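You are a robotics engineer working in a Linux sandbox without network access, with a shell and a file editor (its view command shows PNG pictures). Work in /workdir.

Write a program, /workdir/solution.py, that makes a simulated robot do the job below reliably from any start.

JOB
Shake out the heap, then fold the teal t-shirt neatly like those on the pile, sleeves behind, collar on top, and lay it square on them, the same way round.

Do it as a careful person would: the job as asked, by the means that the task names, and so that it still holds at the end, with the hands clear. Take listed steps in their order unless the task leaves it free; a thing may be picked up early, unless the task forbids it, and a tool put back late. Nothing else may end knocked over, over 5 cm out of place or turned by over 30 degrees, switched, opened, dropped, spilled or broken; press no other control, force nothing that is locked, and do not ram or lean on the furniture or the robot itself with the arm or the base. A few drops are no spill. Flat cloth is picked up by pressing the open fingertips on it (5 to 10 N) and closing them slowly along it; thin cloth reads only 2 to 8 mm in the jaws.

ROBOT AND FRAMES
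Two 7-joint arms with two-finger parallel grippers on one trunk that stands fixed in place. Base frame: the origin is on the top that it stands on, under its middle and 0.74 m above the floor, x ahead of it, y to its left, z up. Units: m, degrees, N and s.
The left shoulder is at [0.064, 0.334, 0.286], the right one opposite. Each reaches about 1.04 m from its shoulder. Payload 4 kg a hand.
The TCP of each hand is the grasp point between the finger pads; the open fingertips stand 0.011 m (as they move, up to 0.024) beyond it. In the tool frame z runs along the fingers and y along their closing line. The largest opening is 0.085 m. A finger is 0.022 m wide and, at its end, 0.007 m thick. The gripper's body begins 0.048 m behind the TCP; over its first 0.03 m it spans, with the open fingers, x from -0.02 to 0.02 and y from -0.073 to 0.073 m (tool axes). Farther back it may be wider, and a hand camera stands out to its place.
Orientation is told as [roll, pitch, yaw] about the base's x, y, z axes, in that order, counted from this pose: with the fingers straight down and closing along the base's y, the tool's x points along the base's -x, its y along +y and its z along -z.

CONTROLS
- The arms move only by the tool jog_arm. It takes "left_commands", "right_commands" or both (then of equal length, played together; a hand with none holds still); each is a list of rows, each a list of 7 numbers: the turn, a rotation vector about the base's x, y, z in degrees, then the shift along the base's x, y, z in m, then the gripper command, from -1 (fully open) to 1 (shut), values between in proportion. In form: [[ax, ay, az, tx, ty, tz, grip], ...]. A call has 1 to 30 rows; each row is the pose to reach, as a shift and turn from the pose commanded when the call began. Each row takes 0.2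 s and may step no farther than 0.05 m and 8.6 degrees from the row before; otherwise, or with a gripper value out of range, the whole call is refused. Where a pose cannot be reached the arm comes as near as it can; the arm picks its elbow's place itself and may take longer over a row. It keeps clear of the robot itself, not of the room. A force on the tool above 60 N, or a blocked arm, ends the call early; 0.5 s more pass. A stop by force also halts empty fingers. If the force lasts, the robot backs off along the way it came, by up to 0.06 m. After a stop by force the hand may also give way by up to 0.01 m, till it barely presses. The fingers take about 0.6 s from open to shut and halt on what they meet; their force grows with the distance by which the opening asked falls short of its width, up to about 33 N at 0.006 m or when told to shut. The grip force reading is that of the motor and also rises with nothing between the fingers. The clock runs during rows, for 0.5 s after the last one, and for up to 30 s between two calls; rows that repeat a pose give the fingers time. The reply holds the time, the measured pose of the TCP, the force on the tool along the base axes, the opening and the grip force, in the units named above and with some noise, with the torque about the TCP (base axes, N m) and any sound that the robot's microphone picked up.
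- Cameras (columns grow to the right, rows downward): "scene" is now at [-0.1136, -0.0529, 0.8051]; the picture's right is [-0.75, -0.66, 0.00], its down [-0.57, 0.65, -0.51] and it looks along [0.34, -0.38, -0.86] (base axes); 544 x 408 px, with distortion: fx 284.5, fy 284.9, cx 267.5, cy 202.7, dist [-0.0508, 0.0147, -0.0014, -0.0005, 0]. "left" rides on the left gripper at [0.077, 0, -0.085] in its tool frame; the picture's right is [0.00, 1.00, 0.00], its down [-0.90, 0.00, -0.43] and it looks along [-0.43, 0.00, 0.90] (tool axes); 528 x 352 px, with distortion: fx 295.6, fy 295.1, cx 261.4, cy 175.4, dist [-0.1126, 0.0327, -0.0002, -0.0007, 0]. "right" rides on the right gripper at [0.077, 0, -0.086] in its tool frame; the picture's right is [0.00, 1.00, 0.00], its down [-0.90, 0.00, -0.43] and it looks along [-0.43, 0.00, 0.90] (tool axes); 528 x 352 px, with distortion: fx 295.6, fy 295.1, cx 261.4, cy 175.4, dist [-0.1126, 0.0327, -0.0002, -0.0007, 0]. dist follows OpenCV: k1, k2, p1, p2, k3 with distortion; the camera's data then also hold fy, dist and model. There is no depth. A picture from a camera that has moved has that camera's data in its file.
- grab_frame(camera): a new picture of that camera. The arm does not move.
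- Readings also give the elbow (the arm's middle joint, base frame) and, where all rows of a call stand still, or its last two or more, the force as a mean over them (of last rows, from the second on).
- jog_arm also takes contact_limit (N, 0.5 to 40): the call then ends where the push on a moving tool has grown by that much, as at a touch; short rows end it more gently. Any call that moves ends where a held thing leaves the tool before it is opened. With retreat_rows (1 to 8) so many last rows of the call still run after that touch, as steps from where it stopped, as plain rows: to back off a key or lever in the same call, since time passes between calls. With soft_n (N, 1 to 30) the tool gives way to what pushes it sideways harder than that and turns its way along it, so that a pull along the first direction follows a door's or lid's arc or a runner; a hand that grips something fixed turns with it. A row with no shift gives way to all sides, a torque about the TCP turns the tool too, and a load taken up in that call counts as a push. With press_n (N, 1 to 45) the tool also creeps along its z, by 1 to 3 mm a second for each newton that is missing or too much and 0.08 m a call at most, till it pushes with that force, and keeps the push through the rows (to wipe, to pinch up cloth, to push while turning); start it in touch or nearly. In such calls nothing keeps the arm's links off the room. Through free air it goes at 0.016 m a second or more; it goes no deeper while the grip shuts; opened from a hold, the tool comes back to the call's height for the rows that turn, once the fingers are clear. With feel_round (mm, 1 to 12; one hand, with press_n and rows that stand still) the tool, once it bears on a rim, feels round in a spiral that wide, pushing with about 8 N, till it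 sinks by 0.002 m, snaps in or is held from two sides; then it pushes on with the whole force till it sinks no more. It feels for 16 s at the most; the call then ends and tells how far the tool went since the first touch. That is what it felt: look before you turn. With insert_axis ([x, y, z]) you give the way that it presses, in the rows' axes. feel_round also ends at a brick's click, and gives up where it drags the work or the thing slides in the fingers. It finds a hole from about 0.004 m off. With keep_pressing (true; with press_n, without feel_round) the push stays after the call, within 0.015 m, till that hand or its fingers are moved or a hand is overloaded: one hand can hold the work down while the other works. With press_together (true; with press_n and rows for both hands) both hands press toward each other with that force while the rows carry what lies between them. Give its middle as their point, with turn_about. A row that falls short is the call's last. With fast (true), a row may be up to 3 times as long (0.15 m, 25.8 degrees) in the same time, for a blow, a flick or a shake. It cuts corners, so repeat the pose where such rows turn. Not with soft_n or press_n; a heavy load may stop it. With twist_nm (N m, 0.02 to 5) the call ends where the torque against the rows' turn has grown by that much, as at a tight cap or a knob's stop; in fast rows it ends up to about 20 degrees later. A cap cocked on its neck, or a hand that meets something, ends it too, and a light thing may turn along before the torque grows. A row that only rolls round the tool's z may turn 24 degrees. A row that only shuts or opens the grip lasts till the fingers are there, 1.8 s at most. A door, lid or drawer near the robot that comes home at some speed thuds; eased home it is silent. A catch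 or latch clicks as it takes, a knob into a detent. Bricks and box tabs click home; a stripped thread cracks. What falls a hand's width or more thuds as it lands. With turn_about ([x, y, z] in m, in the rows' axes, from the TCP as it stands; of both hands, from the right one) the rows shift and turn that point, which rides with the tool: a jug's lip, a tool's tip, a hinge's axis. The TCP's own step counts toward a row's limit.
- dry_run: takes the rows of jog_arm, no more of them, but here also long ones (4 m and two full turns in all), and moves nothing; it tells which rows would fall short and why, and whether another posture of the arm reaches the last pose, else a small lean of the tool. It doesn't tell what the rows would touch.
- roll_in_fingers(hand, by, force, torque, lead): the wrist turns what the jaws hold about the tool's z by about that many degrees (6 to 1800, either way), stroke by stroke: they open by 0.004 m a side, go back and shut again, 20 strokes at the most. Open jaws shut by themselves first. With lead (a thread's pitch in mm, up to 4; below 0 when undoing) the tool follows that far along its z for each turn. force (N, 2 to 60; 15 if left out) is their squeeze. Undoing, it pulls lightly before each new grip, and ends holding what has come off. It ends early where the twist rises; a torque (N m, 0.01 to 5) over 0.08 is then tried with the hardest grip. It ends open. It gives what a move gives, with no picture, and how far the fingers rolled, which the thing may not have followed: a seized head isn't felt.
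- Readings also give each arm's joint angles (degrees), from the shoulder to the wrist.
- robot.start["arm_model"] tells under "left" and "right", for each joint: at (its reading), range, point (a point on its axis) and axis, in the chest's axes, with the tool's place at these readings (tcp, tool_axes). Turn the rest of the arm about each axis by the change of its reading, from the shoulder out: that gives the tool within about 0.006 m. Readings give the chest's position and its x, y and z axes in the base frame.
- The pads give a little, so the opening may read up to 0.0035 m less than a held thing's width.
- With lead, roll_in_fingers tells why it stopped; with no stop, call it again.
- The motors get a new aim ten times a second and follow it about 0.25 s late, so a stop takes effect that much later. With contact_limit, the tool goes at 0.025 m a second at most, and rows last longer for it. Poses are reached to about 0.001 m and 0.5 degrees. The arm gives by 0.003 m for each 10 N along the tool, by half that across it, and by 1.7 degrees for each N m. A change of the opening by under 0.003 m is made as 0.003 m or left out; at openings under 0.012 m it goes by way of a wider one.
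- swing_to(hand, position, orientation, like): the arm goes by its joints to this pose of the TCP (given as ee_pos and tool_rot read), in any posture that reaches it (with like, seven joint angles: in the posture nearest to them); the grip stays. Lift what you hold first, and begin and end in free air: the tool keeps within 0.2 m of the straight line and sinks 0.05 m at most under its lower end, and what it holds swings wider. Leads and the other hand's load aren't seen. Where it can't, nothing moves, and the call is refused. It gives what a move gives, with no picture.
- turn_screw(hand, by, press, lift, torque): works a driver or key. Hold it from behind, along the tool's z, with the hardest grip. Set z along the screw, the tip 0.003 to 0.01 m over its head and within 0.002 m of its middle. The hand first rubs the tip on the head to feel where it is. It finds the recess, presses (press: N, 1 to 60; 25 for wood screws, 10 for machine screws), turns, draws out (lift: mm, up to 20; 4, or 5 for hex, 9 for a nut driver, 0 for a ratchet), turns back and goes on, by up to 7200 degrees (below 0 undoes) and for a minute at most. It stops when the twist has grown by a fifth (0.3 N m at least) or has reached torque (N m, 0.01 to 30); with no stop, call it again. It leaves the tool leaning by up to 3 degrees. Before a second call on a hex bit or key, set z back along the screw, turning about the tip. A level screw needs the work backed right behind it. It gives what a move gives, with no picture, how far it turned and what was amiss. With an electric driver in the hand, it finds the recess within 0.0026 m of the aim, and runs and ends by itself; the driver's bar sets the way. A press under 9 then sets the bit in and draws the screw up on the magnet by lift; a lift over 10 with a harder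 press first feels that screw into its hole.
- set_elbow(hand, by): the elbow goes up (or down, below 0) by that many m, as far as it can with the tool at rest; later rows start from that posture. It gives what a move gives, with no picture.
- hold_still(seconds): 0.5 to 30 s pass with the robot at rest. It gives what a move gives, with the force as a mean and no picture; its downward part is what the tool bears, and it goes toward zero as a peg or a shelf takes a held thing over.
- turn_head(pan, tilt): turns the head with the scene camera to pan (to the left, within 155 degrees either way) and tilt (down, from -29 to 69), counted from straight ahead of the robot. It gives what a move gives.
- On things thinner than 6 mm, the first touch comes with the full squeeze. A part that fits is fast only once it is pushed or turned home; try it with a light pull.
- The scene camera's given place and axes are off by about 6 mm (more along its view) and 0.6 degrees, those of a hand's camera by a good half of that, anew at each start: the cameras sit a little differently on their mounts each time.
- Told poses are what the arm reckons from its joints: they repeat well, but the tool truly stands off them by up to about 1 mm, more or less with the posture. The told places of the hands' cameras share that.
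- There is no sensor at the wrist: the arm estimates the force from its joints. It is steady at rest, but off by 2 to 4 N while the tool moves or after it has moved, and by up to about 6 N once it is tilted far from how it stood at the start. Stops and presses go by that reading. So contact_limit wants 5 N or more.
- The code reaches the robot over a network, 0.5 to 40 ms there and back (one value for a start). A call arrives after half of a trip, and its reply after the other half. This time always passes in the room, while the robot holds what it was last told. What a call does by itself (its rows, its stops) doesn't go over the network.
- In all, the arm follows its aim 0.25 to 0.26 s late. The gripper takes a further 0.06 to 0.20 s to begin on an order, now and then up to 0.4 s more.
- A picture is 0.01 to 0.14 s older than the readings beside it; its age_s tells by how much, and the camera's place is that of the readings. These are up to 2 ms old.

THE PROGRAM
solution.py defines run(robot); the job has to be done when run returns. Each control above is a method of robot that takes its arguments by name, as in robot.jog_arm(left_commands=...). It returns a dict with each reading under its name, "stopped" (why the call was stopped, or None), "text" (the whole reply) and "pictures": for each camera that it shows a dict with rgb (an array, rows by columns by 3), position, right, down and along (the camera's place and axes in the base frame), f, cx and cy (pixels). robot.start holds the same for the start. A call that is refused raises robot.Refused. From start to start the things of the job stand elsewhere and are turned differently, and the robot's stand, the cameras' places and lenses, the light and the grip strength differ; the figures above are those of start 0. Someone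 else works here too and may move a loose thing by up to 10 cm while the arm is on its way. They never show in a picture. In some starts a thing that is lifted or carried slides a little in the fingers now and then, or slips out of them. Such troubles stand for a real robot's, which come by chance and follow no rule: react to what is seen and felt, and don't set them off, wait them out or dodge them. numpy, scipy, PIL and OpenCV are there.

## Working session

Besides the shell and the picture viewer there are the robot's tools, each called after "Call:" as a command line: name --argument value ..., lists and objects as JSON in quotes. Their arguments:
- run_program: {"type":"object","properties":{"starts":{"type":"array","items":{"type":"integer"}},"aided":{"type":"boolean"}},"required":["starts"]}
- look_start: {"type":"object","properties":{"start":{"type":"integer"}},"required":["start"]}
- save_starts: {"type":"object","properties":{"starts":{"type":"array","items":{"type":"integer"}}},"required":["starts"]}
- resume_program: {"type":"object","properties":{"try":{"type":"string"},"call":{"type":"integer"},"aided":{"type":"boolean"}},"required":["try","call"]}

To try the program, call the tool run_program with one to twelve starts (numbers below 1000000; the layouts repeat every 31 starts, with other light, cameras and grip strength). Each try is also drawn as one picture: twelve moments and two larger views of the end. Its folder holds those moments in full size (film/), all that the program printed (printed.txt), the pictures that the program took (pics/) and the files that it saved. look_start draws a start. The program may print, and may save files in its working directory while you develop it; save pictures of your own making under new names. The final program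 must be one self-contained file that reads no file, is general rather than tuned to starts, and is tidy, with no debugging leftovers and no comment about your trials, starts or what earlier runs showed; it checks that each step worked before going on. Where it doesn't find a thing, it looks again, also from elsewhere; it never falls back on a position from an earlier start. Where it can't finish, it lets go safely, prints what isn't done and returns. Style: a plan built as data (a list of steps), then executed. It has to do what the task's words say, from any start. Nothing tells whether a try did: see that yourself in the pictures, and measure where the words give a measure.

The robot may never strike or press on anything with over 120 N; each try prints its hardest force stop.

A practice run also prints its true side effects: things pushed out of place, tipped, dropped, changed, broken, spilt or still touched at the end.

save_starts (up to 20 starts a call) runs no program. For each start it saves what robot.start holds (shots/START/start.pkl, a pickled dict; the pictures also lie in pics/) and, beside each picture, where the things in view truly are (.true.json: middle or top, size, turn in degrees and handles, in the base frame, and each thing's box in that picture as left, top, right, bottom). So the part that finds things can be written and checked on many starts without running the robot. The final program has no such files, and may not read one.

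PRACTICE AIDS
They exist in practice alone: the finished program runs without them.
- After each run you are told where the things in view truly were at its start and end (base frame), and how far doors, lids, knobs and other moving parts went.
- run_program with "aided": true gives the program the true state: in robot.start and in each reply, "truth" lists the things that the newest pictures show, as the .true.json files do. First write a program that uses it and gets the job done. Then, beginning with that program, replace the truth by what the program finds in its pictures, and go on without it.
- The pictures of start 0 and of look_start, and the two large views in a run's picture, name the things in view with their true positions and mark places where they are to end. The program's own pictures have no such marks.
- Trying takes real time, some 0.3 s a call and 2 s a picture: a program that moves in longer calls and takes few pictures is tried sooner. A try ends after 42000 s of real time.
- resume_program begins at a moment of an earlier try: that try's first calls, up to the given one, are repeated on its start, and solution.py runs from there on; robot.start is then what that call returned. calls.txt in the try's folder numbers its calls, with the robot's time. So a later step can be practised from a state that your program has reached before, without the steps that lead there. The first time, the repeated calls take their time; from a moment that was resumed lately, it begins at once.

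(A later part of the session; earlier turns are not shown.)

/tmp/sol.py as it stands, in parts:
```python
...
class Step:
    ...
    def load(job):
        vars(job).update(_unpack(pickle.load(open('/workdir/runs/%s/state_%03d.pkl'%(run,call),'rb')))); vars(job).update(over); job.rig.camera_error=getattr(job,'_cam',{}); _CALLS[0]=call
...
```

```bash
cd /workdir/src; sed -n 280,530p f_steps.py; cat g_plan.py
```

```text
        rig.follow(self.route_on(lay.held_at(hold[4] - 0.008).lay_keys(self.pile, hold[3])), 1)
        self.laid = lay.frame
        return hold[4]

    def shake_by(self, corners, *lays):
        grips = np.array([self.off_edge(corner.point + (0.022 + self.deeper) * corner.inward) for corner in corners])
        options = [(lay, *lay.route(order, self.pile, 60)) for lay in lays for order in (grips, grips[::-1])]
        self.shake_and_lay(*min(options, key=lambda option: option[0].cost + option[1].cost))

    def run_tracks(self, tracks, firm=True):
        route = solve_either(tracks, self.pile)
        self.grasp(route, firm)
        self.rig.follow(route, 2)

    def push_pile(self, goal):
        route = solve_either([push_track(self.pile, goal)])
        self.rig.approach(route)
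        self.rig.follow(route, 1)
        self.pile = replace(self.pile, origin=self.pile.at(self.pile.of(goal.origin)[0]))

    def let_go(self):
        """Put down what the hands hold, open them and raise them clear of the cloth."""
        rig = self.rig
        holding = [hand for hand in HANDS if rig.holds(hand)]
        keys = {}
        for hand in HANDS:
            pose = rig.pose(hand)
            here = Key(pose[:3], pose[3], rig.state[hand + '_width'] + 0.03 * (rig.gap[hand] == 0), pose[4:])
            keys[hand] = [here] * 3 + [replace(here, point=lifted(pose[:2], max(pose[2], HOVER)))]
            if hand in holding:
                low = replace(here, point=lifted(pose[:2], min(pose[2], 0.1)), gap=0.0)
                keys[hand] = [low] + release_keys(low, 0.035)
        rig.play(rig.rows(self.route_on(keys), 1))
        if holding:
            self.around = ring(np.mean([rig.pose(hand)[:2] for hand in holding], 0), 0.3)

    # ---- steps

    def rest(self):
        if not self.rig.travel({hand: self.rig.rests(hand)[2] for hand in HANDS}):
            raise Trouble("the arms don't get to their rests")

    def calibrate(self):
        points = self.survey()
        for hand in HANDS:
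            home = SHOULDER[hand][:2]
            out = points[np.argmin(np.abs(norm(points - home) - 0.4) + 0.5 * norm(points - points.mean(0)))] - home
            self.rig.calibrate(hand, home + np.clip(norm(out), 0.36, 0.44) * unit(out))

    def find(self):
        points = self.survey()
        view, _ = self.look(points, height=0.03)
        if not (self.pile and self.pile_stands(view)):
            near = (self.pile or view.frame).origin
            view, whole = self.look_for_folded(points, near, least_print=PRINT_AREA)
            self.measure_pile(view.xy[whole].mean(0))
        if self.folded and not self.loose_in(view):
            self.on_pile = True
            raise Trouble('the shirt has come down on the pile', 'top')
        if self.collar:
            self.laid, self.collar, self.on_pile = None, None, False
        self.around = bounds(view.xy[self.shirt_in(view) & ~view.covered_by(self.pile, 0.025)], 0.04)
        self.place = plan_pile_place(self.pile)
        self.flat_lays = plan_flat_lays(self.table, self.pile, self.place)
        self.shaken_lay = self.flat_lays and plan_shaken_lay(self.table, self.pile, self.flat_lays)
        if not self.shaken_lay:
            raise Trouble('there is no room to spread the shirt')

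    def unstack(self):
        place = folded_place(self.pile, self.flat)
        self.run_tracks(carry_tracks(like(self.pile, self.pile), place, self.pile, self.deeper), firm=False)
        self.around, self.on_pile = ring(place.origin, 0.18), False
        self.look_at_shirt(place.angle)
        self.collar = collar_points(place, place.of(self.outline)[0].max() - 0.008)

    def unfold(self):
        """Lift the shirt by its collar and lay it out at full length."""
        lays = [lay.from_collar(shift) for lay in self.flat_lays.values() for shift in (0, 0.06, 0.12)]
        self.shake_by(self.collar, *lays)

    def shake_out(self):
        view, shirt = self.look_at_shirt()
        loose = shirt & ~view.covered_by(self.pile, 0.012)
        if not self.laid and view.area(loose) > OPEN_AREA:
            self.laid = Frame(view.frame.origin, hem_way(view, loose) + 180)
        if self.laid:
            self.shake_by(self.sleeve_tips(), replace(self.shaken_lay, drop=SHAKEN_DROP[0]))
        else:
            self.shake_by(self.farthest_corners(view, shirt), self.shaken_lay)

    def spread(self):
        view, shirt = self.look_at_shirt(self.laid.angle)
        if not self.pile_stands(view):
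            raise Trouble('the pile has been moved', 'find')
        hem = self.hem_corners()
        face_up = self.front_is_up(view, shirt, Frame(hem.mean(0), bearing(hem[0] - hem[1]) - 90))
        _, lay, route, count = spreads(hem, face_up, self.flat_lays, self.pile, self.deeper)
        if not lay or route.cost > 3 * TOO_HARD:
            front_near = self.shaken_lay.forward == face_up
            self.shaken_lay = plan_shaken_lay(self.table, self.pile, self.flat_lays, front_near)
            raise Trouble('the hem lies where the hands cannot get at it', 'shake')
        self.taut = self.shake_and_lay(lay, route, count) / lay.width
        self.flat, self.laid = lay.frame, Frame(lay.frame.at(lay.run), lay.frame.angle + 180)
        self.on_pile = bool(raised_by(self.pile, lay.frame))

    def measure_flat(self):
        view, shirt = self.look_at_shirt(self.flat.angle)
        way = hem_way(view, shirt & (self.on_pile | ~view.covered_by(self.pile, 0.012)), self.flat.angle, 0.04)
        if abs(way - self.flat.angle) > 20:
            self.laid = Frame(self.laid.origin, way + 180)
            raise Trouble("it wasn't held by its hem", 'shake')
        self.align(self.flat.at(BODY))
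        for _ in range(2):
            lower = [self.laid.origin] * 3 if self.on_pile else self.middles(BODY)
            self.align(np.vstack([[find_neck(self.outline, self.flat)] * 3, lower]))
        outs = np.array([[self.out(side, s) for s in (0.06, 0.12, 0.18, 0.25, 0.3, 0.36)] for side in (1, -1)])
        least = np.array([0.11, 0.155, 0.135, 0.135, 0.135, 0.13]) - raised_by(self.pile, self.flat) / 2
        narrow = (outs.mean(0) < least).any() or (outs[:, 1:3] < [0.14, 0.115]).any()
        length = np.mean([self.hem_at(side, 0.1) for side in (1, -1)]) + raised_by(self.pile, self.flat)
        if length < 0.38 or narrow or abs(self.taut - 1) > 0.11:
            raise Trouble("the shirt doesn't lie flat", 'shake')
        s, t = self.flat.of(view.xy)
        if view.area(view.printed & shirt & (s < 0.22) & (np.abs(t) < 0.1)) > PRINT_AREA / 2:
            raise Trouble('the shirt lies face up', 'shake' if self.on_pile else 'spread')

    def edge(self, side, station, crease):
        """Where a side's edge can be pinched on the table, and the crease to fold it about."""
        out = np.nan_to_num(self.out(side, station), nan=0.13)
        s, t = self.flat.of(self.table.within(self.flat.at(station, side * out), 0.006))
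        return s, side * t - self.deeper, crease

    def opening(self, side):
        """By how much a shoulder's crease opens again as the folded shirt hangs.

        A sleeve that lies doubled stays put best, and one that lies on the other at the pile's foot worst.
        """
        if self.on_pile:
            return 0.021 if side > 0 else 0.028
        return np.interp(np.nan_to_num(self.out(side, SLEEVE_AT)), (0.19, 0.225), (0.012, 0.021))

    def fold_side(self, side):
        hem, edges = self.hem_at(side, 0.1), []
        for s, seen_at, inset in ((SLEEVE_AT, 0.18, self.opening(side)),
                                  (hem - 0.018, hem - 0.038, HEM_CREASE[self.on_pile])):
            crease = self.pile.width / 2 - inset
            wide = self.out(-side, seen_at) - crease            # the other side, if it is folded
            if abs(wide) < 0.035 and not self.on_pile:
                crease -= 0.7 * wide
            edges.append(self.edge(side, s, crease))
        self.run_tracks(side_tracks(self.flat, side, edges, self.pile), firm=False)
        self.collar = collar_points(Frame(self.flat.origin, self.flat.angle + 180), 0.0)
        self.look_at_shirt(self.flat.angle)

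    def trim(self):
        """Tuck in what still sticks out beyond the strip's sides."""
        def excess(side, s):
            return np.nan_to_num(self.out(side, s)) - half - ground(self.pile, self.flat.at(s)) / 2

        half = self.pile.width / 2
        for _ in range(2):
            if not self.on_pile:
                self.align(self.middles(BODY))
            most, side, station = max((excess(side, s), side, s)
                                      for side in (1, -1) for s in np.arange(0.04, 0.42, 0.01))
            if most < 0.01:
                return
            edge = self.edge(side, station, half - 0.015)
            self.run_tracks(side_tracks(self.flat, side, [edge], self.pile), firm=False)
            self.look_at_shirt(self.flat.angle)

    def fold_half(self):
        self.align_strip()
        s, t = self.flat.of(self.outline)
        shoulders = []
        for side in (1, -1):
            edge = np.nan_to_num(self.out(side, 0.05), nan=1)
            out = min(np.clip(edge - 0.014, *SHOULDERS_OUT), edge - 0.004)
            shoulders.append((s[np.abs(t - side * out) < 0.003].min() + self.deeper / 2, side * out))
        self.run_tracks(half_tracks(self.flat, shoulders, self.pile))
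        middle = self.pile if self.on_pile else Frame(self.flat.at(FOLDED_AT), self.flat.angle)
        self.around, self.stackings = ring(middle.origin, 0.18), 0
        self.collar = collar_points(middle, self.pile.length / 2)

    def fetch_pile(self):
        """See where the pile stands now, and draw it nearer if one hand can't reach it there."""
        before = self.pile
        self.measure_pile(before.origin)
        if norm(self.pile.origin - before.origin) > MOVED:
            self.place = plan_pile_place(self.pile)
        if abs(self.pile.of(self.place.origin)[0]) > 0.04:
            self.home = self.home or self.pile
            self.push_pile(self.place)
            self.measure_pile(self.pile.origin)

    def measure_folded(self):
        view, _ = self.look_at_shirt(self.flat.angle, 0.018)
        outline = view.outline(self.folded_in(view, self.flat.at(FOLDED_AT)))
        box = fit_box(outline, self.flat.angle)
        self.collar = collar_points(box, box.length / 2)
        if abs(box.length - self.pile.length - LONGER) > 0.024 or not -0.05 < box.width - self.pile.width < 0.01:
            raise Trouble("it hasn't come out the size of those on the pile", 'unfold')
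        s, t = box.of(outline)
        left, right = (np.percentile(side * t[s < -box.length / 4], 92) for side in (1, -1))
        box = replace(box, origin=box.at(0.0, (left - right) / 2), width=left + right)
        self.folded = towards_print(box, view.locate(self.pile_view, box)[0])

    def look_at_stack(self):
        """The frame of the shirt on the pile, how unlike the pile's print it is, and the edge round both."""
        pile = self.pile
        self.around, self.on_pile = ring(pile.origin, 0.19), True
        self.collar = collar_points(pile, pile.length / 2)
        view, whole = self.look_for_folded(self.around, pile.origin, pile.angle, pile.top + 0.018)
        return *view.locate(self.pile_view, pile), view.outline(whole)

    def measure_stacked(self):
        pile, (top, _, outline) = self.pile, self.look_at_stack()
        if pile.outside(outline).max() > 0.06:
            raise Trouble('it hangs over the pile', 'find')
        s, end = pile.of(outline)[0], pile.length / 2
        fold, collar = np.clip(s.min(), -end - 0.008, -end), max(s.max() - 0.01, end + LONGER)
        self.folded = towards_print(Box(pile.at((fold + collar) / 2), pile.angle, collar - fold, pile.width), top)

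    def stack(self):
        goal = self.pile if self.on_pile else replace(self.pile, origin=self.pile.at(0.0, DRIFT))
        self.run_tracks(carry_tracks(self.folded, goal, self.pile, self.deeper), firm=False)
        self.stackings += 1

    def check_stack(self):
        """A shirt that is off its place is laid down once more; one that is out of shape is folded anew."""
        top, misfit, outline = self.look_at_stack()
        along, aside = self.pile.of(top.at(np.array([0.0, self.pile.length / 2])))
        placing = {"it lies off the pile's edges": abs(aside[0]) / 0.028,
                   "its collar isn't in the middle": abs(aside[1]) / 0.034,
                   'it lies askew': abs(wrap(top.angle - self.pile.angle)) / 10}
        faults = {**placing, 'something sticks out': self.pile.outside(outline).max() / 0.027,
                  "it isn't smooth": misfit / 0.33, 'its fold is in the wrong place': abs(along[0] - 0.01) / 0.038}
        worst = max(faults, key=faults.get)
        if max(placing.values()) > 0.85 and self.stackings < 2:
            raise Trouble(worst, 'top')
        if faults[worst] > 1:
            raise Trouble(worst)

    def return_pile(self):
        for _ in range(2):
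            if self.home is None or abs(self.pile.of(self.home.origin)[0]) < 0.04:
                return
            self.push_pile(self.home)
            pile = self.pile
            view, whole = self.look_for_folded(ring(pile.origin, 0.19), pile.origin, pile.angle, pile.top)
            self.pile = replace(pile, origin=view.xy[whole].mean(0))


# ---------------------------------------------------------------- the plan

@dataclass
class Step:
    name: str
    aim: str
    action: object
    fallback: str               # the step to go back to, unless the trouble names another
    arguments: tuple = ()
    needed: object = bool       # whether the job, as it stands, calls for the step


def beside_pile(job):
    """Where there is no room beside it, the shirt is folded on the pile itself."""
    return not job.on_pile


def carried_there(job):
    return job.collar and job.on_pile and not raised_by(job.pile, job.flat)


PLAN = [
    Step('ready', 'bring the arms into their working posture', Job.rest, 'cameras'),
    Step('cameras', "find how the hands' cameras sit", Job.calibrate, 'find'),
    Step('find', 'find the heap and the pile', Job.find, 'find'),
    Step('unstack', 'take a badly folded shirt off the pile', Job.unstack, 'find', needed=carried_there),
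    Step('unfold', 'undo a fold that went wrong', Job.unfold, 'shake', needed=lambda job: job.collar),
    Step('shake', 'shake out the heap', Job.shake_out, 'shake'),
    Step('room', 'have the pile where it stood', Job.return_pile, 'spread', needed=lambda job: job.home),
    Step('spread', 'lay the shirt out face down', Job.spread, 'shake'),
    Step('measure', 'see that it lies flat', Job.measure_flat, 'shake'),
    Step('left side', 'fold one side and its sleeve onto the back', Job.fold_side, 'measure', (1,)),
    Step('right side', 'fold the other side onto the back', Job.fold_side, 'unfold', (-1,)),
    Step('trim', 'tuck in what sticks out', Job.trim, 'half'),
    Step('half', 'fold it in half, collar on top', Job.fold_half, 'unfold'),
    Step('fetch', 'have the pile within reach of both hands', Job.fetch_pile, 'fetch', needed=beside_pile),
    Step('size', "see that it has the pile's size", Job.measure_folded, 'unfold', needed=beside_pile),
    Step('top', 'see how it lies on the pile', Job.measure_stacked, 'unfold', needed=lambda job: job.on_pile),
    Step('stack', 'lift it by its fold and lay it square on the pile', Job.stack, 'size'),
    Step('check', 'see that it lies square on the pile', Job.check_stack, 'unstack'),
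    Step('return', 'leave the pile where it stood', Job.return_pile, 'return', needed=lambda job: job.home),
    Step('clear', 'take the hands away', Job.rest, 'clear'),
]
MOST_SETBACKS = 15


def run(robot):
    job, names = Job(robot), [step.name for step in PLAN]
    index = setbacks = 0
    while index < len(PLAN):
        step = PLAN[index]
        try:
            if step.needed(job):
                step.action(job, *step.arguments)
            index, job.deeper = index + 1, 0.0
        except Trouble as trouble:
            setbacks += 1
            with suppress(Trouble):
                job.let_go()
            if setbacks > MOST_SETBACKS:
                with suppress(Trouble):
                    job.return_pile()
                left = [later.aim for later in PLAN[index:] if later.needed(job)]
                print(f'Giving up, as {trouble}. Not done:', '; '.join(left))
                return
            if isinstance(trouble, Missed) and job.deeper < 0.03:
                job.deeper += 0.012
            else:
                index, job.deeper = names.index(trouble.then or step.fallback), 0.0
```

```bash
cd /workdir/src; cat ../dev/flare4.py; cat z_dev.py | sed -n 1,150p; cat v17.py; ls ../dev
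```

```text
"""shoulder and fold widths before and after the first carry"""
from t_state import *
from t_state import _unpack
G={}
for d in sorted(sum([glob.glob('/workdir/runs/'+g) for g in sys.argv[1:]],[])):
    T=open(d+'/log.txt').read(); r=os.path.basename(d); lay=int(r.split('start')[1])%31
    m=re.search(r'STEP check.*?STEP \S+ after call (\d+)',T,re.S)
    try:
        a=state(r,'stack'); b=Job.__new__(Job); vars(b).update(_unpack(pickle.load(open(d+'/state_%03d.pkl'%int(m[1]),'rb'))))
        def prof(J,f):
            v=J.view; s,t=f.of(v.outline(J.folded_in(v,f.origin))); s=s-s.min()
            return [1000*np.ptp(t[np.abs(s-x)<0.02]) for x in (0.03,0.08,0.13,0.18)]
        A,B=prof(a,a.folded),prof(b,b.pile)
    except Exception as e: continue
    kind='B' if a.on_pile else 'D' if lay==14 else 'F' if wrap(a.pile.angle-a.folded.angle)<0 else 'K'
    line=re.findall(r'outline s \S+ \S+ (.*)',T[:m.start()])[-1]; S=np.array([[abs(float(x)) for x in w.split(':')[1].split('/')] for w in line.split()]).sum(1)[[4,3,2,1]]
    if not r.startswith('032'): G.setdefault(kind,[]).append(np.r_[S,A,B])
    print(kind,r.replace('start',''),'L%2d'%lay,S,np.round(A),np.round(B))
for k,v in G.items(): print(k,len(v),np.nanmedian(v,0).round(),np.nanstd(v,0).round())

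# ================================================================ DEV
import time, traceback
_LOG=open('log.txt','w',buffering=1); _T0=time.time(); _JOB=[None]; _N=[0]; _STEP=['']; _CALLS=[0]; _RESUME=[None]
def _r(x):
    if isinstance(x,np.ndarray): return np.round(x,3).tolist()
    if isinstance(x,(float,np.floating)): return round(float(x),3)
    return x
def log(*a):
    t=_JOB[0].rig.state['time_s'] if _JOB[0] else 0
    print('%6.1f %5.0f'%(t,time.time()-_T0),*[_r(x) for x in a],file=_LOG)
def _hands(rig):
    return ' '.join('%s w%.4f g%.0f z%.3f F%s'%(h[0],rig.state[h+'_width'],rig.state[h+'_gripper_force'],rig.state[h+'_ee_pos'][2],rig.state[h+'_contact_force']) for h in HANDS)
_call=Rig.call
def _call2(self,name,**a):
    try: out=_call(self,name,**a)
    except Trouble as e: log('   REFUSED',name,a.get('hand'),_r(np.array(a.get('position',0))),str(e)[:260]); raise
    _CALLS[0]+=1
    if out.get('stopped'): log('   STOP',name,out['stopped'][:120])
    for l in out.get('text','').split('\n'):
        if name!='set_elbow' and 'out of reach' in l or 'sound' in l or 'heard' in l or 'short' in l: log('   NOTE',l[:200])
    if name=='set_elbow' or name=='swing_to' and self.elbow_drift(a['hand'])>0.03: log('  ',name,a['hand'],self.elbow_drift(a['hand']),self.state[a['hand']+'_joint angles'])
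    if name=='jog_arm':
        for h in HANDS:
            e=norm(Arm(h,self.pose(h)).elbow-self.state[h+'_elbow'])
            if e>0.13 and h+'_commands' in a: log('   elbow off',h,e,'twist',round(float(Arm(h,self.pose(h)).twist)),self.state[h+'_joint angles'])
    if name=='grab_frame' and self.state.get(a['camera']+'_ee_pos',[0,0,1])[2]>0.22:
        for t in out.get('truth') or []:
            if t['name']=='teal t-shirt': log('   truth own',t['own_corners'],'neck',t['neck'],'top',t['top_z'],'open',t['lies_open'],*(['corners',t['corners']] if _STEP[0] in ('size','top','check','return') else []))
    return out
Rig.call=_call2
def _after(cls,name,f):
    g=getattr(cls,name)
    def w(self,*a,**k):
        out=g(self,*a,**k); f(self,out,*a,**k); return out
    setattr(cls,name,w)
_after(Rig,'work_fingers',lambda s,o,h,g,**k:len(g)>1 and log('   regrip',_hands(s)))
_after(Rig,'pinch',lambda s,o,*a,**k:log('   pinched',_hands(s)))
_after(Job,'stretch',lambda s,o,*a:log('   taut',o[4],_hands(s.rig)))
_after(Job,'measure_pile',lambda s,o,*a:log('   pile',s.pile.origin,s.pile.angle,s.pile.length,s.pile.width,s.pile.top))
_fb=fit_box
def fit_box(*a):
    f=_fb(*a); log('   box',f.origin,f.angle,f.length,f.width,'sticks',f.outside(a[0]).max()); return f
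_after(Job,'front_is_up',lambda s,o,*a:log('   front up',o))
_after(Rig,'feel_height',lambda s,o,*a:log('   felt',o))
_app=Rig.approach
def _app2(self,route):
    log('   route %.1f'%route.cost,*['%s at %s yaw %.0f lean %.0f/%.0f'%(h[0],_r(p[1,:2]),p[1,3],norm(p[1,4:]),norm(p[:,4:]).max()) for h,p in route.poses.items()])
    if _JOB[0] is not None and getattr(_JOB[0],'_view',None) is not None:
        v,name=_JOB[0]._view; im=cv2.imread(name)
        if im is not None:
            for h,p in route.poses.items():
                def px(xy): return tuple(int(round((v.ticks[-1]-c)/v.cell)) for c in v.frame.of(xy)[::-1])
                d=0.022*heading(p[1,3]+90); cv2.line(im,px(p[1,:2]-d),px(p[1,:2]+d),(0,0,255) if h=='left' else (255,0,255),1)
                cv2.circle(im,px(p[1,:2]),2,(0,0,255),-1)
            cv2.imwrite(name,im)
    return _app(self,route)
Rig.approach=_app2
def _saved(job,out,*a,**k):
    v=out[0]; _N[0]+=1; name='v%02d_%s.png'%(_N[0],_STEP[0].replace(' ',''))
    im=v.rgb[...,::-1].astype(np.uint8).copy(); im[~v.clear]//=2
    if job.pile is not None: im[(np.abs(job.pile.outside(v.xy))<0.001)&(np.indices(im.shape[:2]).sum(0)%6<2)]=(0,255,255)
    cv2.imwrite(name,im[::-1,::-1]); job._view=(v,name); log('   look',name,out[1],'eye',v.picture.position)
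_after(Job,'look',_saved)
def _widths(job,*a,**k):
    s,t=job.flat.of(job.outline)
    log('   outline s',s.min(),s.max(),' '.join('%.2f:%.0f/%.0f'%(st,-1000*job.out(-1,st),1000*job.out(1,st)) for st in (0.03,0.06,0.12,0.18,0.24,0.3,0.36,0.4)))
_after(Job,'fold_side',_widths); _after(Job,'measure_flat',_widths); _after(Job,'align_strip',_widths); _after(Job,'calibrate',lambda j,o:log('   cameras',{h:_r(e) for h,e in j.rig.camera_error.items()})); _after(TopView,'shift_from',lambda v,o,*a:log('   shifted',*o)); _after(Job,'trim',_widths)
_after(Job,'shift_under',lambda s,o,*a:log('   shift',a[0],o))
import pickle,dataclasses
def _pack(x):
    if dataclasses.is_dataclass(x): return ('DC',type(x).__name__,{k:_pack(v) for k,v in vars(x).items()})
    if isinstance(x,TopView): return ('TV',dict(x.picture.data,position=x.picture.position),x.picture.clear>0,_pack(x.frame),x.height,-x.ticks[0],x.cell)
    if isinstance(x,dict): return {k:_pack(v) for k,v in x.items()}
    if isinstance(x,list): return [_pack(v) for v in x]
    return x
def _unpack(x):
    if isinstance(x,tuple) and x and isinstance(x[0],str) and x[0]=='DC':
        c=globals()[x[1]]; names={f.name for f in dataclasses.fields(c)}; return c(**{k:_unpack(v) for k,v in x[2].items() if k in names})
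    if isinstance(x,tuple) and x and isinstance(x[0],str) and x[0]=='TV':
        p=Picture(x[1],BODY_BALLS[:1,:3],[0],False); p.clear=x[2].astype(np.float32); return TopView(p,_unpack(x[3]),x[4],x[5],x[6])
    if isinstance(x,dict): return {k:_unpack(v) for k,v in x.items()}
    if isinstance(x,list): return [_unpack(v) for v in x]
    return x
def _dump(job,name):
    pickle.dump(_pack({k:v for k,v in dict(vars(job),_cam=job.rig.camera_error).items() if k not in ('rig','_view')}),open(name,'wb'))
def resume(run,call,step,**over):
    def load(job):
        vars(job).update(_unpack(pickle.load(open('/workdir/runs/%s/state_%03d.pkl'%(run,call),'rb')))); vars(job).update(over); job.rig.camera_error=getattr(job,'_cam',{}); _CALLS[0]=call
    _RESUME[0]=(load,step)
def _trace(rig,tag):
    out=rig.robot.grab_frame(camera='scene'); _CALLS[0]+=1; _N[0]+=1
    cv2.imwrite('s%02d_%s.png'%(_N[0],tag),np.array(out['pictures']['scene']['rgb'])[...,::-1])
    t=[t for t in out.get('truth') or [] if t['name']=='teal t-shirt']
    log('   trace',tag,*[(h[0],_r(rig.pose(h)[:3]),_r(rig.pose(h)[3:].round())) for h in HANDS],*[(k,t[0][k]) for k in ('centre','neck','corners') if t])
class _Over(Exception): pass
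_CAP=[1e9]; _END=[None,False]
for _s in PLAN:
    def _mk(st):
        def act(job,*a):
            _JOB[0]=job
            if _RESUME[0]:
                if _RESUME[0][1]!=st.name: return None
                _RESUME[0][0](job); _RESUME[0]=None
            if job.rig.state['time_s']>_CAP[0] and st.name not in ('check','return','clear'): raise _Over()
            if _END[0]==st.name and _END[1]: raise _Over()
            if st.name=='check': _END[1]=True
            _STEP[0]=st.name; log('STEP',st.name,'after call',_CALLS[0]); _dump(job,'state_%03d.pkl'%_CALLS[0])
            try: return getattr(job,name)(*a)
            except Trouble as e: log('TROUBLE',e,'->',e.then,_hands(job.rig)); raise
            except _Over: raise
            except Exception: log(traceback.format_exc()); raise
        name=st.action.__name__; return act
    _s.action=_mk(_s); _s.needed=(lambda need,name:lambda job:_RESUME[0][1]==name if _RESUME[0] else need(job))(_s.needed,_s.name)
_IDS=@IDS@
def which(robot):
    t=[t for t in robot.start.get('truth') or [] if 'folded' in t['name']]
    if not t: return -1
    return min(_IDS,key=lambda s:np.abs(np.array(_IDS[s])-t[0]['centre'][:2]).sum())
_run=run
def run(robot):
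    if 'variant' in globals(): variant(which(robot))
    try: _run(robot)
    except _Over: log('TIME CAP')
    log('END')
def _aim(job,*a,**k):
    log('   lays',{k:(_r(v.frame.origin),_r(v.frame.angle),v.forward,_r(v.run),_r(v.cost)) for k,v in dict(job.flat_lays,shaken=job.shaken_lay).items() if v},'place',job.place.origin)
_after(Job,'find',_aim)
def _close(job,*a,**k):
    rig,pile=job.rig,job.pile
    if not hasattr(rig.robot,'dry_run'): return
    opts=[(float(Arm(h,p).strain(pile))+abs(w)/60+abs(l-30)/10,h,p) for h in HANDS for w in (0,30,-30,60,-60) for l in (30,15,0)
          for p in [np.r_[pile.at(0.09)+(0.05+l/300)*heading(pile.angle+w),0.15+(30-l)/500,pile.angle+w,l*heading(pile.angle+w)]]]
    c,h,p=min(opts,key=lambda o:o[0])
    if rig.travel({h:p,other_hand(h):rig.rests(other_hand(h))[2]}):
        cv2.imwrite('close%02d.png'%_N[0],rig.picture(h).rgb[...,::-1].astype(np.uint8))
        q=p.copy(); q[2]+=0.1; rig.swing(h,q)
_cs=Job.check_stack; _FORCE=[0,'unstack']
def _cs2(job):
    try: _cs(job)
    finally:
        with suppress(Trouble):
            v,p=job.view,job.pile; top,mis=v.locate(job.pile_view,p)
            log('   RESULT',tuple(round(float(x),3) for x in (p.outside(v.outline(job.folded_in(v,p.origin))).max(),*p.of(top.origin),wrap(top.angle-p.angle),mis)))
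        if _CLOSE[0]: _close(job)
    if _FORCE[0]: _FORCE[0]-=1; raise Trouble('forced',_FORCE[1])
Job.check_stack=_cs2; _CLOSE=[True]
_CAP[0]=1000
carry.py
common.py
e1.py
e2.py
e3.py
e4.py
e5.py
e6.py
e_dry.py
ed.py
flare.py
flare2.py
flare3.py
flare4.py
half.py
hem.py
ids.py
kin.py
last.py
leans.py
lib0.py
lib1.py
maps.py
mocksum.py
mont.py
piles.py
pl.py
prehalf.py
sheet.py
steps.py
strip.py
t1.py
tab.py
tables.pkl
```

```bash
cd /workdir/runs; ls 033_start534 | head -60 | tr '\n' ' '; echo; cut -c1-260 031_start442/log.txt | tail -30
```

```text
calls.txt close17.png close19.png film film.png log.txt pics printed.txt s11_pinched.png s12_lifted.png s13_wait.png s14_wait.png s15_over.png s16_down.png solution.py state_000.pkl state_002.pkl state_017.pkl state_032.pkl state_050.pkl state_066.pkl state_069.pkl state_083.pkl state_097.pkl state_107.pkl state_110.pkl state_114.pkl state_135.pkl state_145.pkl state_148.pkl state_161.pkl state_170.pkl v01_find.png v02_find.png v03_find.png v04_shake.png v05_spread.png v06_measure.png v07_leftside.png v08_rightside.png v09_fetch.png v10_size.png v17_check.png v18_top.png v19_check.png 
 283.9  1713    look v09_rightside.png left eye [0.325, 0.028, 0.562]
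 283.9  1713    outline s 0.005 0.451 0.03:-82/67 0.06:-87/70 0.12:-90/68 0.18:-93/72 0.24:-94/72 0.30:-94/76 0.36:-94/77 0.40:-91/78
 283.9  1713 STEP trim after call 99
 283.9  1713    outline s 0.0 0.447 0.03:-71/82 0.06:-75/83 0.12:-78/80 0.18:-83/83 0.24:-84/82 0.30:-84/86 0.36:-85/87 0.40:-82/86
 283.9  1713 STEP half after call 99
 283.9  1713    outline s 0.0 0.446 0.03:-74/80 0.06:-78/80 0.12:-80/79 0.18:-84/82 0.24:-84/82 0.30:-84/86 0.36:-84/88 0.40:-80/88
 283.9  1714    route 10.6 l at [0.109, 0.061] yaw 78 lean 0/11 r at [0.154, -0.059] yaw 303 lean 6/11
 304.9  1729    shift left 0.008
 306.5  1731    shift right 0.006
 316.3  1943    pinched l w0.0042 g13 z0.027 F[0.8, -1.6, 6.7] r w0.0042 g43 z0.029 F[-0.3, 0.7, 7.7]
 323.1  2081 STEP fetch after call 109
 326.9  2084    look v10_fetch.png right eye [0.474, -0.232, 0.5]
 326.9  2084    box [0.472, -0.234] -91.924 0.217 0.182 sticks 0.0
 326.9  2084    pile [0.472, -0.234] -91.924 0.217 0.182 0.043
 326.9  2084 STEP size after call 112
 336.1  2091    look v11_size.png left eye [0.466, 0.11, 0.503]
 336.1  2091    box [0.487, 0.116] 20.299 0.236 0.181 sticks 0.0
 336.1  2092 STEP stack after call 116
 336.1  2092    route 14.3 l at [0.372, 0.149] yaw 109 lean 12/45 r at [0.412, 0.036] yaw 109 lean 24/38
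 345.6  2098    swing_to right 0.056 [18.6, 32.8, -19.2, 96.6, -17.4, 47.3, 86.2]
 346.3  2099    shift left 0.011
 347.1  2100    shift right 0.004
 353.4  2188    pinched l w0.0084 g39 z0.032 F[3.1, 0.6, 6.1] r w0.0065 g31 z0.034 F[-0.3, 0.6, 7.4]
 368.8  2572 STEP check after call 128
 375.6  2577    look v12_check.png right eye [0.473, -0.233, 0.501]
 375.6  2578    RESULT (0.023, -0.008, -0.0, -2.0, 0.115)
 382.8  2583    swing_to right 0.049 [-47.1, 39.5, -14.9, 90.9, -16.9, 68.2, -49.0]
 385.0  2585    swing_to right 0.041 [-46.6, 32.1, -14.4, 83.0, -17.8, 82.4, -53.6]
 385.0  2585 STEP clear after call 137
 388.5  2587 END
```

```bash
cd /workdir/src; export PYTHONPATH=.:../dev:$PYTHONPATH; time python3 ../dev/flare4.py '02[4-9]_*' '03*' 2>&1 | sort -s -k1,1 | grep -v '^B 0'
```

```text
      ~~~~^^^^^^^^^^^^^^
    T=open(d+'/log.txt').read(); r=os.path.basename(d); lay=int(r.split('start')[1])%31
  File "/workdir/src/../dev/flare4.py", line 6, in <module>
D 024_262 L14 [164. 162. 155. 169.] [169. 171. 171. 168.] [182. 188. 190. 188.]
F 024_253 L 5 [154. 152. 158. 161.] [168. 172. 173. 173.] [176. 199. 212. 214.]
F 024_256 L 8 [148. 148. 153. 152.] [159. 158. 164. 160.] [160. 168. 179. 186.]
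F 024_258 L10 [149. 151. 155. 159.] [155. 154. 154. 162.] [162. 173. 185. 190.]
F 024_261 L13 [150. 152. 156. 166.] [170. 173. 175. 174.] [168. 186. 200. 204.]
F 024_270 L22 [148. 142. 147. 169.] [154. 154. 160. 171.] [164. 185. 202. 210.]
F 025_286 L 7 [154. 157. 158. 162.] [166. 171. 175. 176.] [172. 184. 196. 200.]
FileNotFoundError: [Errno 2] No such file or directory: '/workdir/runs/026_start282/log.txt'
K 024_267 L19 [158. 156. 155. 158.] [165. 165. 169. 173.] [170. 184. 198. 206.]
K 024_268 L20 [169. 166. 162. 162.] [173. 173. 170. 166.] [173. 172. 178. 184.]
K 024_277 L29 [152. 151. 149. 153.] [158. 157. 154. 150.] [164. 176. 188. 194.]
Traceback (most recent call last):
real	0m2.483s
user	0m2.360s
sys	0m0.375s
```

```bash
cd /workdir/src; export PYTHONPATH=.:../dev:$PYTHONPATH; python3 ../dev/flare4.py '02[45789]_*' '03*' 2>&1 | sort -s -k1,1 > /tmp/fl.txt; cat /tmp/fl.txt; python3 - <<'P'
import re,numpy as np
R=[]
for l in open('/tmp/fl.txt'):
    if l[0] in 'FK' and '_' in l and not l.split()[1].startswith('032'):
        v=[float(x) for x in re.findall(r'(\d+)\.',l)]
        if len(v)==12: R.append(v)
R=np.array(R); print(len(R)); print(np.polyfit(R[:,7],R[:,11],1), np.polyfit(R[:,3],R[:,11],1), np.polyfit(R[:,4],R[:,8],1))
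P
```

```text
  for k,v in G.items(): print(k,len(v),np.nanmedian(v,0).round(),np.nanstd(v,0).round())
  var = nanvar(a, axis=axis, dtype=dtype, out=out, ddof=ddof,
numpy/lib/_nanfunctions_impl.py:2015: RuntimeWarning: Degrees of freedom <= 0 for slice.
/workdir/src/../dev/flare4.py:19: RuntimeWarning: All-NaN slice encountered
B 025_280 L 1 [ nan  nan 160. 166.] [173. 187. 194. 196.] [172. 186. 191. 192.]
B 025_283 L 4 [ nan  nan 168. 160.] [190. 203. 212. 209.] [196. 204. 207. 200.]
B 025_285 L 6 [ nan  nan 164. 164.] [182. 176. 187. 190.] [188. 196. 208. 214.]
B 025_290 L11 [ nan  nan 133. 139.] [172. 184. 194. 194.] [180. 198. 202. 196.]
B 025_297 L18 [ nan  nan 144. 134.] [162. 163. 166. 170.] [176. 180. 184. 186.]
B 025_300 L21 [ nan 178. 159. 160.] [190. 188. 196. 192.] [184. 190. 192. 196.]
B 025_305 L26 [ nan  nan 151. 148.] [163. 170. 172. 174.] [178. 180. 178. 174.]
B 027_311 L 1 [ nan  nan  nan 174.] [178. 182. 180. 178.] [178. 192. 199. 196.]
B 027_312 L 2 [ nan  nan  nan 174.] [170. 170. 168. 172.] [176. 180. 187. 192.]
B 027_313 L 3 [ nan  nan  nan 164.] [176. 178. 178. 182.] [178. 184. 192. 194.]
B 027_314 L 4 [ nan  nan  nan 188.] [192. 192. 192. 187.] [192. 207. 210. 212.]
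B 027_316 L 6 [ nan  nan  nan 177.] [178. 180. 182. 182.] [182. 188. 197. 208.]
B 027_321 L11 [ nan  nan  nan 166.] [185. 185. 186. 188.] [182. 196. 196. 198.]
B 027_326 L16 [ nan  nan  nan 175.] [184. 181. 179. 182.] [178. 182. 190. 196.]
B 027_331 L21 [ nan  nan  nan 168.] [191. 186. 182. 184.] [190. 188. 184. 186.]
B 027_336 L26 [ nan  nan  nan 178.] [180. 184. 182. 184.] [185. 191. 199. 198.]
B 028_344 L 3 [ nan  nan  nan 154.] [180. 178. 173. 172.] [182. 183. 190. 190.]
B 028_357 L16 [ nan  nan  nan 168.] [203. 227. 195. 197.] [194. 204. 202. 193.]
B 028_359 L18 [ nan  nan  nan 175.] [187. 185. 189. 175.] [181. 188. 194. 194.]
B 029_374 L 2 [ nan  nan 158. 162.] [186. 186. 182. 170.] [182. 181. 191. 184.]
B 029_375 L 3 [ nan  nan  nan 154.] [178. 175. 173. 172.] [177. 192. 201. 212.]
B 029_388 L16 [ nan  nan  nan 164.] [206. 210. 204. 179.] [206. 208. 214. 210.]
B 030_404 L 1 [ nan  nan  nan 156.] [176. 179. 179. 178.] [182. 184. 191. 196.]
B 030_405 L 2 [ nan  nan  nan 152.] [171. 180. 177. 176.] [170. 170. 176. 176.]
B 030_406 L 3 [ nan  nan  nan 161.] [164. 171. 173. 174.] [174. 187. 199. 200.]
B 030_407 L 4 [ nan  nan  nan 153.] [170. 175. 175. 175.] [174. 188. 193. 190.]
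B 030_409 L 6 [ nan  nan  nan 160.] [166. 166. 170. 174.] [169. 173. 180. 178.]
B 030_414 L11 [ nan  nan  nan 154.] [176. 181. 183. 178.] [180. 180. 184. 184.]
B 030_419 L16 [ nan  nan  nan 161.] [184. 190. 194. 184.] [186. 194. 204. 212.]
B 030_421 L18 [ nan  nan  nan 141.] [162. 168. 170. 170.] [161. 166. 173. 176.]
B 030_424 L21 [ nan  nan  nan 161.] [194. 202. 206. 190.] [196. 197. 202. 200.]
B 030_429 L26 [ nan  nan 170. 172.] [194. 208. 217. 214.] [204. 204. 204. 210.]
B 031_437 L 3 [ nan  nan  nan 148.] [161. 167. 172. 172.] [169. 176. 184. 186.]
B 031_450 L16 [ nan  nan  nan 157.] [160. 166. 186. 177.] [164. 180. 189. 186.]
B 031_452 L18 [ nan  nan  nan 148.] [171. 175. 175. 174.] [178. 178. 184. 182.]
B 031_455 L21 [ nan  nan  nan 150.] [156. 162. 166. 168.] [158. 166. 168. 170.]
B 031_460 L26 [ nan  nan  nan 180.] [194. 194. 187. 187.] [193. 199. 204. 206.]
B 031_468 L 3 [ nan  nan  nan 170.] [176. 183. 183. 183.] [180. 193. 211. 220.]
B 031_481 L16 [ nan  nan  nan 154.] [171. 185. 190. 177.] [178. 190. 204. 198.]
B 032_497 L 1 [ nan  nan  nan 168.] [183. 187. 182. 176.] [184. 191. 198. 198.]
B 032_502 L 6 [ nan  nan  nan 151.] [183. 180. 181. 177.] [182. 185. 196. 200.]
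B 032_517 L21 [ nan  nan  nan 142.] [190. 202. 212. 206.] [194. 198. 206. 208.]
B 39 [ nan 178. 159. 161. 178. 181. 182. 178. 180. 188. 193. 196.] [nan  0. 11. 12. 12. 13. 12. 10. 10. 10. 11. 12.]
D 024_262 L14 [164. 162. 155. 169.] [169. 171. 171. 168.] [182. 188. 190. 188.]
D 029_386 L14 [162. 163. 156. 153.] [172. 172. 172. 173.] [173. 180. 186. 187.]
D 2 [163. 162. 156. 161. 171. 171. 172. 170. 178. 184. 188. 188.] [1. 0. 0. 8. 2. 0. 0. 2. 4. 4. 2. 0.]
F 024_253 L 5 [154. 152. 158. 161.] [168. 172. 173. 173.] [176. 199. 212. 214.]
F 024_256 L 8 [148. 148. 153. 152.] [159. 158. 164. 160.] [160. 168. 179. 186.]
F 024_258 L10 [149. 151. 155. 159.] [155. 154. 154. 162.] [162. 173. 185. 190.]
F 024_261 L13 [150. 152. 156. 166.] [170. 173. 175. 174.] [168. 186. 200. 204.]
F 024_270 L22 [148. 142. 147. 169.] [154. 154. 160. 171.] [164. 185. 202. 210.]
F 025_286 L 7 [154. 157. 158. 162.] [166. 171. 175. 176.] [172. 184. 196. 200.]
F 027_322 L12 [169. 164. 168. 172.] [181. 178. 181. 179.] [180. 191. 201. 206.]
F 028_346 L 5 [160. 158. 157. 160.] [168. 174. 178. 178.] [176. 188. 208. 208.]
F 028_349 L 8 [163. 162. 159. 175.] [179. 183. 185. 183.] [181. 201. 208. 206.]
F 028_354 L13 [156. 158. 158. 156.] [169. 169. 172. 170.] [172. 179. 188. 196.]
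F 029_377 L 5 [154. 152. 148. 151.] [162. 164. 164. 166.] [160. 171. 186. 200.]
F 029_381 L 9 [150. 146. 149. 154.] [164. 172. 180. 172.] [179. 183. 190. 193.]
F 030_423 L20 [152. 154. 145. 145.] [169. 172. 174. 173.] [178. 186. 197. 198.]
F 031_442 L 8 [166. 166. 159. 158.] [173. 178. 180. 178.] [179. 194. 206. 218.]
F 031_443 L 9 [150. 152. 152. 152.] [162. 165. 168. 163.] [167. 178. 182. 194.]
F 031_444 L10 [156. 158. 156. 160.] [163. 170. 174. 170.] [168. 176. 184. 186.]
F 031_454 L20 [158. 156. 155. 162.] [159. 169. 174. 171.] [163. 171. 181. 186.]
F 031_456 L22 [157. 152. 151. 152.] [164. 168. 170. 168.] [170. 170. 178. 180.]
F 032_501 L 5 [170. 161. 152. 137.] [183. 184. 183. 177.] [180. 192. 196. 196.]
F 032_504 L 8 [162. 158. 150. 138.] [176. 180. 182. 174.] [181. 196. 200. 202.]
F 032_505 L 9 [180. 168. 162. 150.] [184. 188. 189. 185.] [192. 211. 220. 220.]
F 032_508 L12 [178. 174. 166. 165.] [180. 176. 180. 165.] [195. 211. 227. 242.]
F 032_516 L20 [172. 170. 160. 147.] [180. 185. 180. 178.] [182. 184. 188. 187.]
F 033_534 L 7 [171. 169. 165. 165.] [179. 183. 183. 182.] [180. 198. 206. 210.]
F 033_535 L 8 [174. 174. 168. 160.] [182. 186. 186. 189.] [186. 193. 198. 204.]
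F 033_537 L10 [156. 157. 148. 157.] [166. 175. 175. 165.] [166. 175. 187. 190.]
F 033_539 L12 [150. 146. 141. 153.] [162. 165. 165. 162.] [166. 182. 195. 206.]
F 033_540 L13 [170. 171. 170. 166.] [173. 172. 175. 172.] [178. 194. 219. 230.]
F 033_544 L17 [161. 161. 160. 156.] [174. 176. 179. 172.] [164. 180. 195. 204.]
F 033_547 L20 [162. 160. 158. 156.] [168. 170. 171. 172.] [170. 177. 189. 192.]
F 033_550 L23 [154. 156. 150. 155.] [161. 163. 165. 164.] [161. 169. 178. 182.]
F 033_551 L24 [166. 163. 165. 165.] [170. 179. 179. 175.] [174. 186. 196. 206.]
F 033_552 L25 [160. 161. 159. 156.] [170. 172. 176. 176.] [173. 186. 201. 204.]
F 033_554 L27 [164. 163. 161. 160.] [174. 176. 175. 171.] [180. 194. 214. 214.]
F 29 [156. 157. 157. 159. 168. 172. 175. 172. 172. 184. 196. 204.] [ 7.  7.  7.  7.  7.  8.  7.  7.  7.  9. 11. 11.]
K 024_267 L19 [158. 156. 155. 158.] [165. 165. 169. 173.] [170. 184. 198. 206.]
K 024_268 L20 [169. 166. 162. 162.] [173. 173. 170. 166.] [173. 172. 178. 184.]
K 024_277 L29 [152. 151. 149. 153.] [158. 157. 154. 150.] [164. 176. 188. 194.]
K 028_341 L 0 [146. 142. 137. 136.] [155. 161. 163. 153.] [165. 181. 197. 195.]
K 028_356 L15 [154. 147. 145. 143.] [157. 161. 166. 162.] [160. 175. 180. 182.]
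K 028_360 L19 [154. 148. 150. 148.] [159. 165. 170. 169.] [170. 175. 182. 180.]
K 028_369 L28 [148. 146. 149. 147.] [163. 164. 166. 148.] [175. 187. 192. 198.]
K 029_372 L 0 [150. 146. 140. 142.] [159. 161. 165. 151.] [166. 172. 174. 181.]
K 029_387 L15 [150. 146. 146. 145.] [159. 161. 164. 157.] [168. 180. 184. 190.]
K 029_391 L19 [153. 148. 146. 146.] [163. 169. 172. 173.] [182. 193. 197. 198.]
K 029_400 L28 [150. 146. 138. 138.] [155. 163. 166. 149.] [166. 168. 170. 170.]
K 029_401 L29 [153. 143. 140. 138.] [161. 164. 167. 146.] [174. 181. 188. 188.]
K 029_402 L30 [154. 146. 142. 142.] [161. 167. 172. 153.] [166. 168. 176. 180.]
K 030_431 L28 [160. 158. 157. 156.] [160. 161. 163. 162.] [172. 177. 196. 206.]
K 032_515 L19 [176. 169. 152. 135.] [192. 183. 179. 156.] [200. 206. 204. 210.]
K 032_524 L28 [179. 171. 160. 151.] [186. 185. 188. 186.] [183. 190. 192. 188.]
K 033_536 L 9 [178. 176. 176. 170.] [184. 187. 186. 182.] [180. 186. 197. 197.]
K 15 [153. 147. 146. 146. 160. 164. 166. 157. 170. 177. 188. 190.] [ 8.  9. 10.  9.  7.  7.  7. 11.  6.  7.  9. 10.]
44
[ 0.65886157 86.43051691] [ 0.75194473 80.07840943] [ 0.66072684 61.43947701]
```

```bash
cd /workdir/runs; for r in 033_start534 033_start540 033_start547 033_start550 033_start554; do grep -A3 'STEP check' $r/log.txt | grep -m1 truth | cut -c1-500; grep -m1 RESULT $r/log.txt; done; ls ../shots/0/pics 2>/dev/null; python3 -c "
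import json,glob
f=sorted(glob.glob('/workdir/shots/*/pics/*scene*.true.json'))[0]
print(json.dumps(json.load(open(f)))[:2500])"; df -h /workdir | tail -1
```

```text
 379.8  2410    truth own [[0.525, -0.298, 0.047], [0.429, -0.307, 0.046], [0.462, -0.281, 0.053], [0.452, -0.299, 0.051]] neck [0.491, -0.349, 0.043] top 0.075 open 0.32 corners [[0.37, -0.337, 0.032], [0.585, -0.314, 0.039], [0.535, -0.112, 0.063], [0.365, -0.134, 0.053]]
 379.8  2411    RESULT (0.019, 0.002, -0.0, 0.0, 0.137)
 380.8  2285    truth own [[0.645, -0.311, 0.045], [0.54, -0.32, 0.051], [0.585, -0.302, 0.048], [0.607, -0.293, 0.057]] neck [0.593, -0.342, 0.043] top 0.084 open 0.3 corners [[0.485, -0.331, 0.066], [0.713, -0.305, 0.053], [0.659, -0.124, 0.056], [0.49, -0.14, 0.053]]
 380.8  2286    RESULT (0.04, -0.004, 0.0, 1.0, 0.212)
 364.6  2207    truth own [[0.457, -0.267, 0.05], [0.409, -0.262, 0.06], [0.432, -0.233, 0.047], [0.387, -0.239, 0.067]] neck [0.462, -0.302, 0.043] top 0.076 open 0.26 corners [[0.361, -0.319, 0.055], [0.531, -0.283, 0.066], [0.482, -0.086, 0.066], [0.338, -0.112, 0.055]]
 364.6  2208    RESULT (0.023, -0.02, 0.008, 4.0, 0.129)
 363.9  2297    truth own [[0.462, -0.302, 0.054], [0.438, -0.288, 0.061], [0.447, -0.237, 0.054], [0.421, -0.249, 0.063]] neck [0.47, -0.321, 0.043] top 0.083 open 0.25 corners [[0.555, -0.327, 0.053], [0.564, -0.128, 0.052], [0.408, -0.114, 0.049], [0.377, -0.311, 0.07]]
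 363.9  2298    RESULT (0.005, -0.01, 0.0, 0.0, 0.132)
 387.7  2392    truth own [[0.593, -0.268, 0.057], [0.518, -0.28, 0.05], [0.546, -0.227, 0.047], [0.521, -0.248, 0.059]] neck [0.558, -0.295, 0.043] top 0.075 open 0.29 corners [[0.445, -0.286, 0.057], [0.657, -0.253, 0.052], [0.597, -0.076, 0.056], [0.433, -0.102, 0.051]]
 387.7  2393    RESULT (0.018, -0.026, 0.002, 0.0, 0.198)
000_left.json
000_left.png
000_left.true.json
000_right.json
000_right.png
000_right.true.json
000_scene.json
000_scene.png
000_scene.true.json
{"time_s": 0.0, "things": [{"name": "teal t-shirt", "centre": [0.439, -0.367, 0.031], "corners": [[0.354, -0.436, 0.002], [0.556, -0.346, 0.007], [0.528, -0.299, 0.004], [0.31, -0.36, 0.011]], "top_z": 0.109, "own_corners": [[0.467, -0.294, 0.001], [0.444, -0.363, 0.002], [0.326, -0.368, 0.001], [0.531, -0.352, 0.001]], "lies_open": 0.21, "neck": [0.38, -0.432, 0.005], "box": [175, 144, 238, 198]}, {"name": "folded teal t-shirt", "centre": [0.241, -0.564, 0.031], "size": [0.189, 0.229, 0.021], "yaw": 128.0, "tilt": 0, "foot_top_z": [0.021, 0.042], "box": [254, 145, 319, 186]}, {"name": "folded teal t-shirt", "centre": [0.233, -0.552, 0.01], "size": [0.189, 0.229, 0.021], "yaw": 125.0, "tilt": 0, "foot_top_z": [-0.002, 0.022], "box": [252, 159, 269, 190]}]}
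/dev/vda        252G   10G   72G  13% /
```

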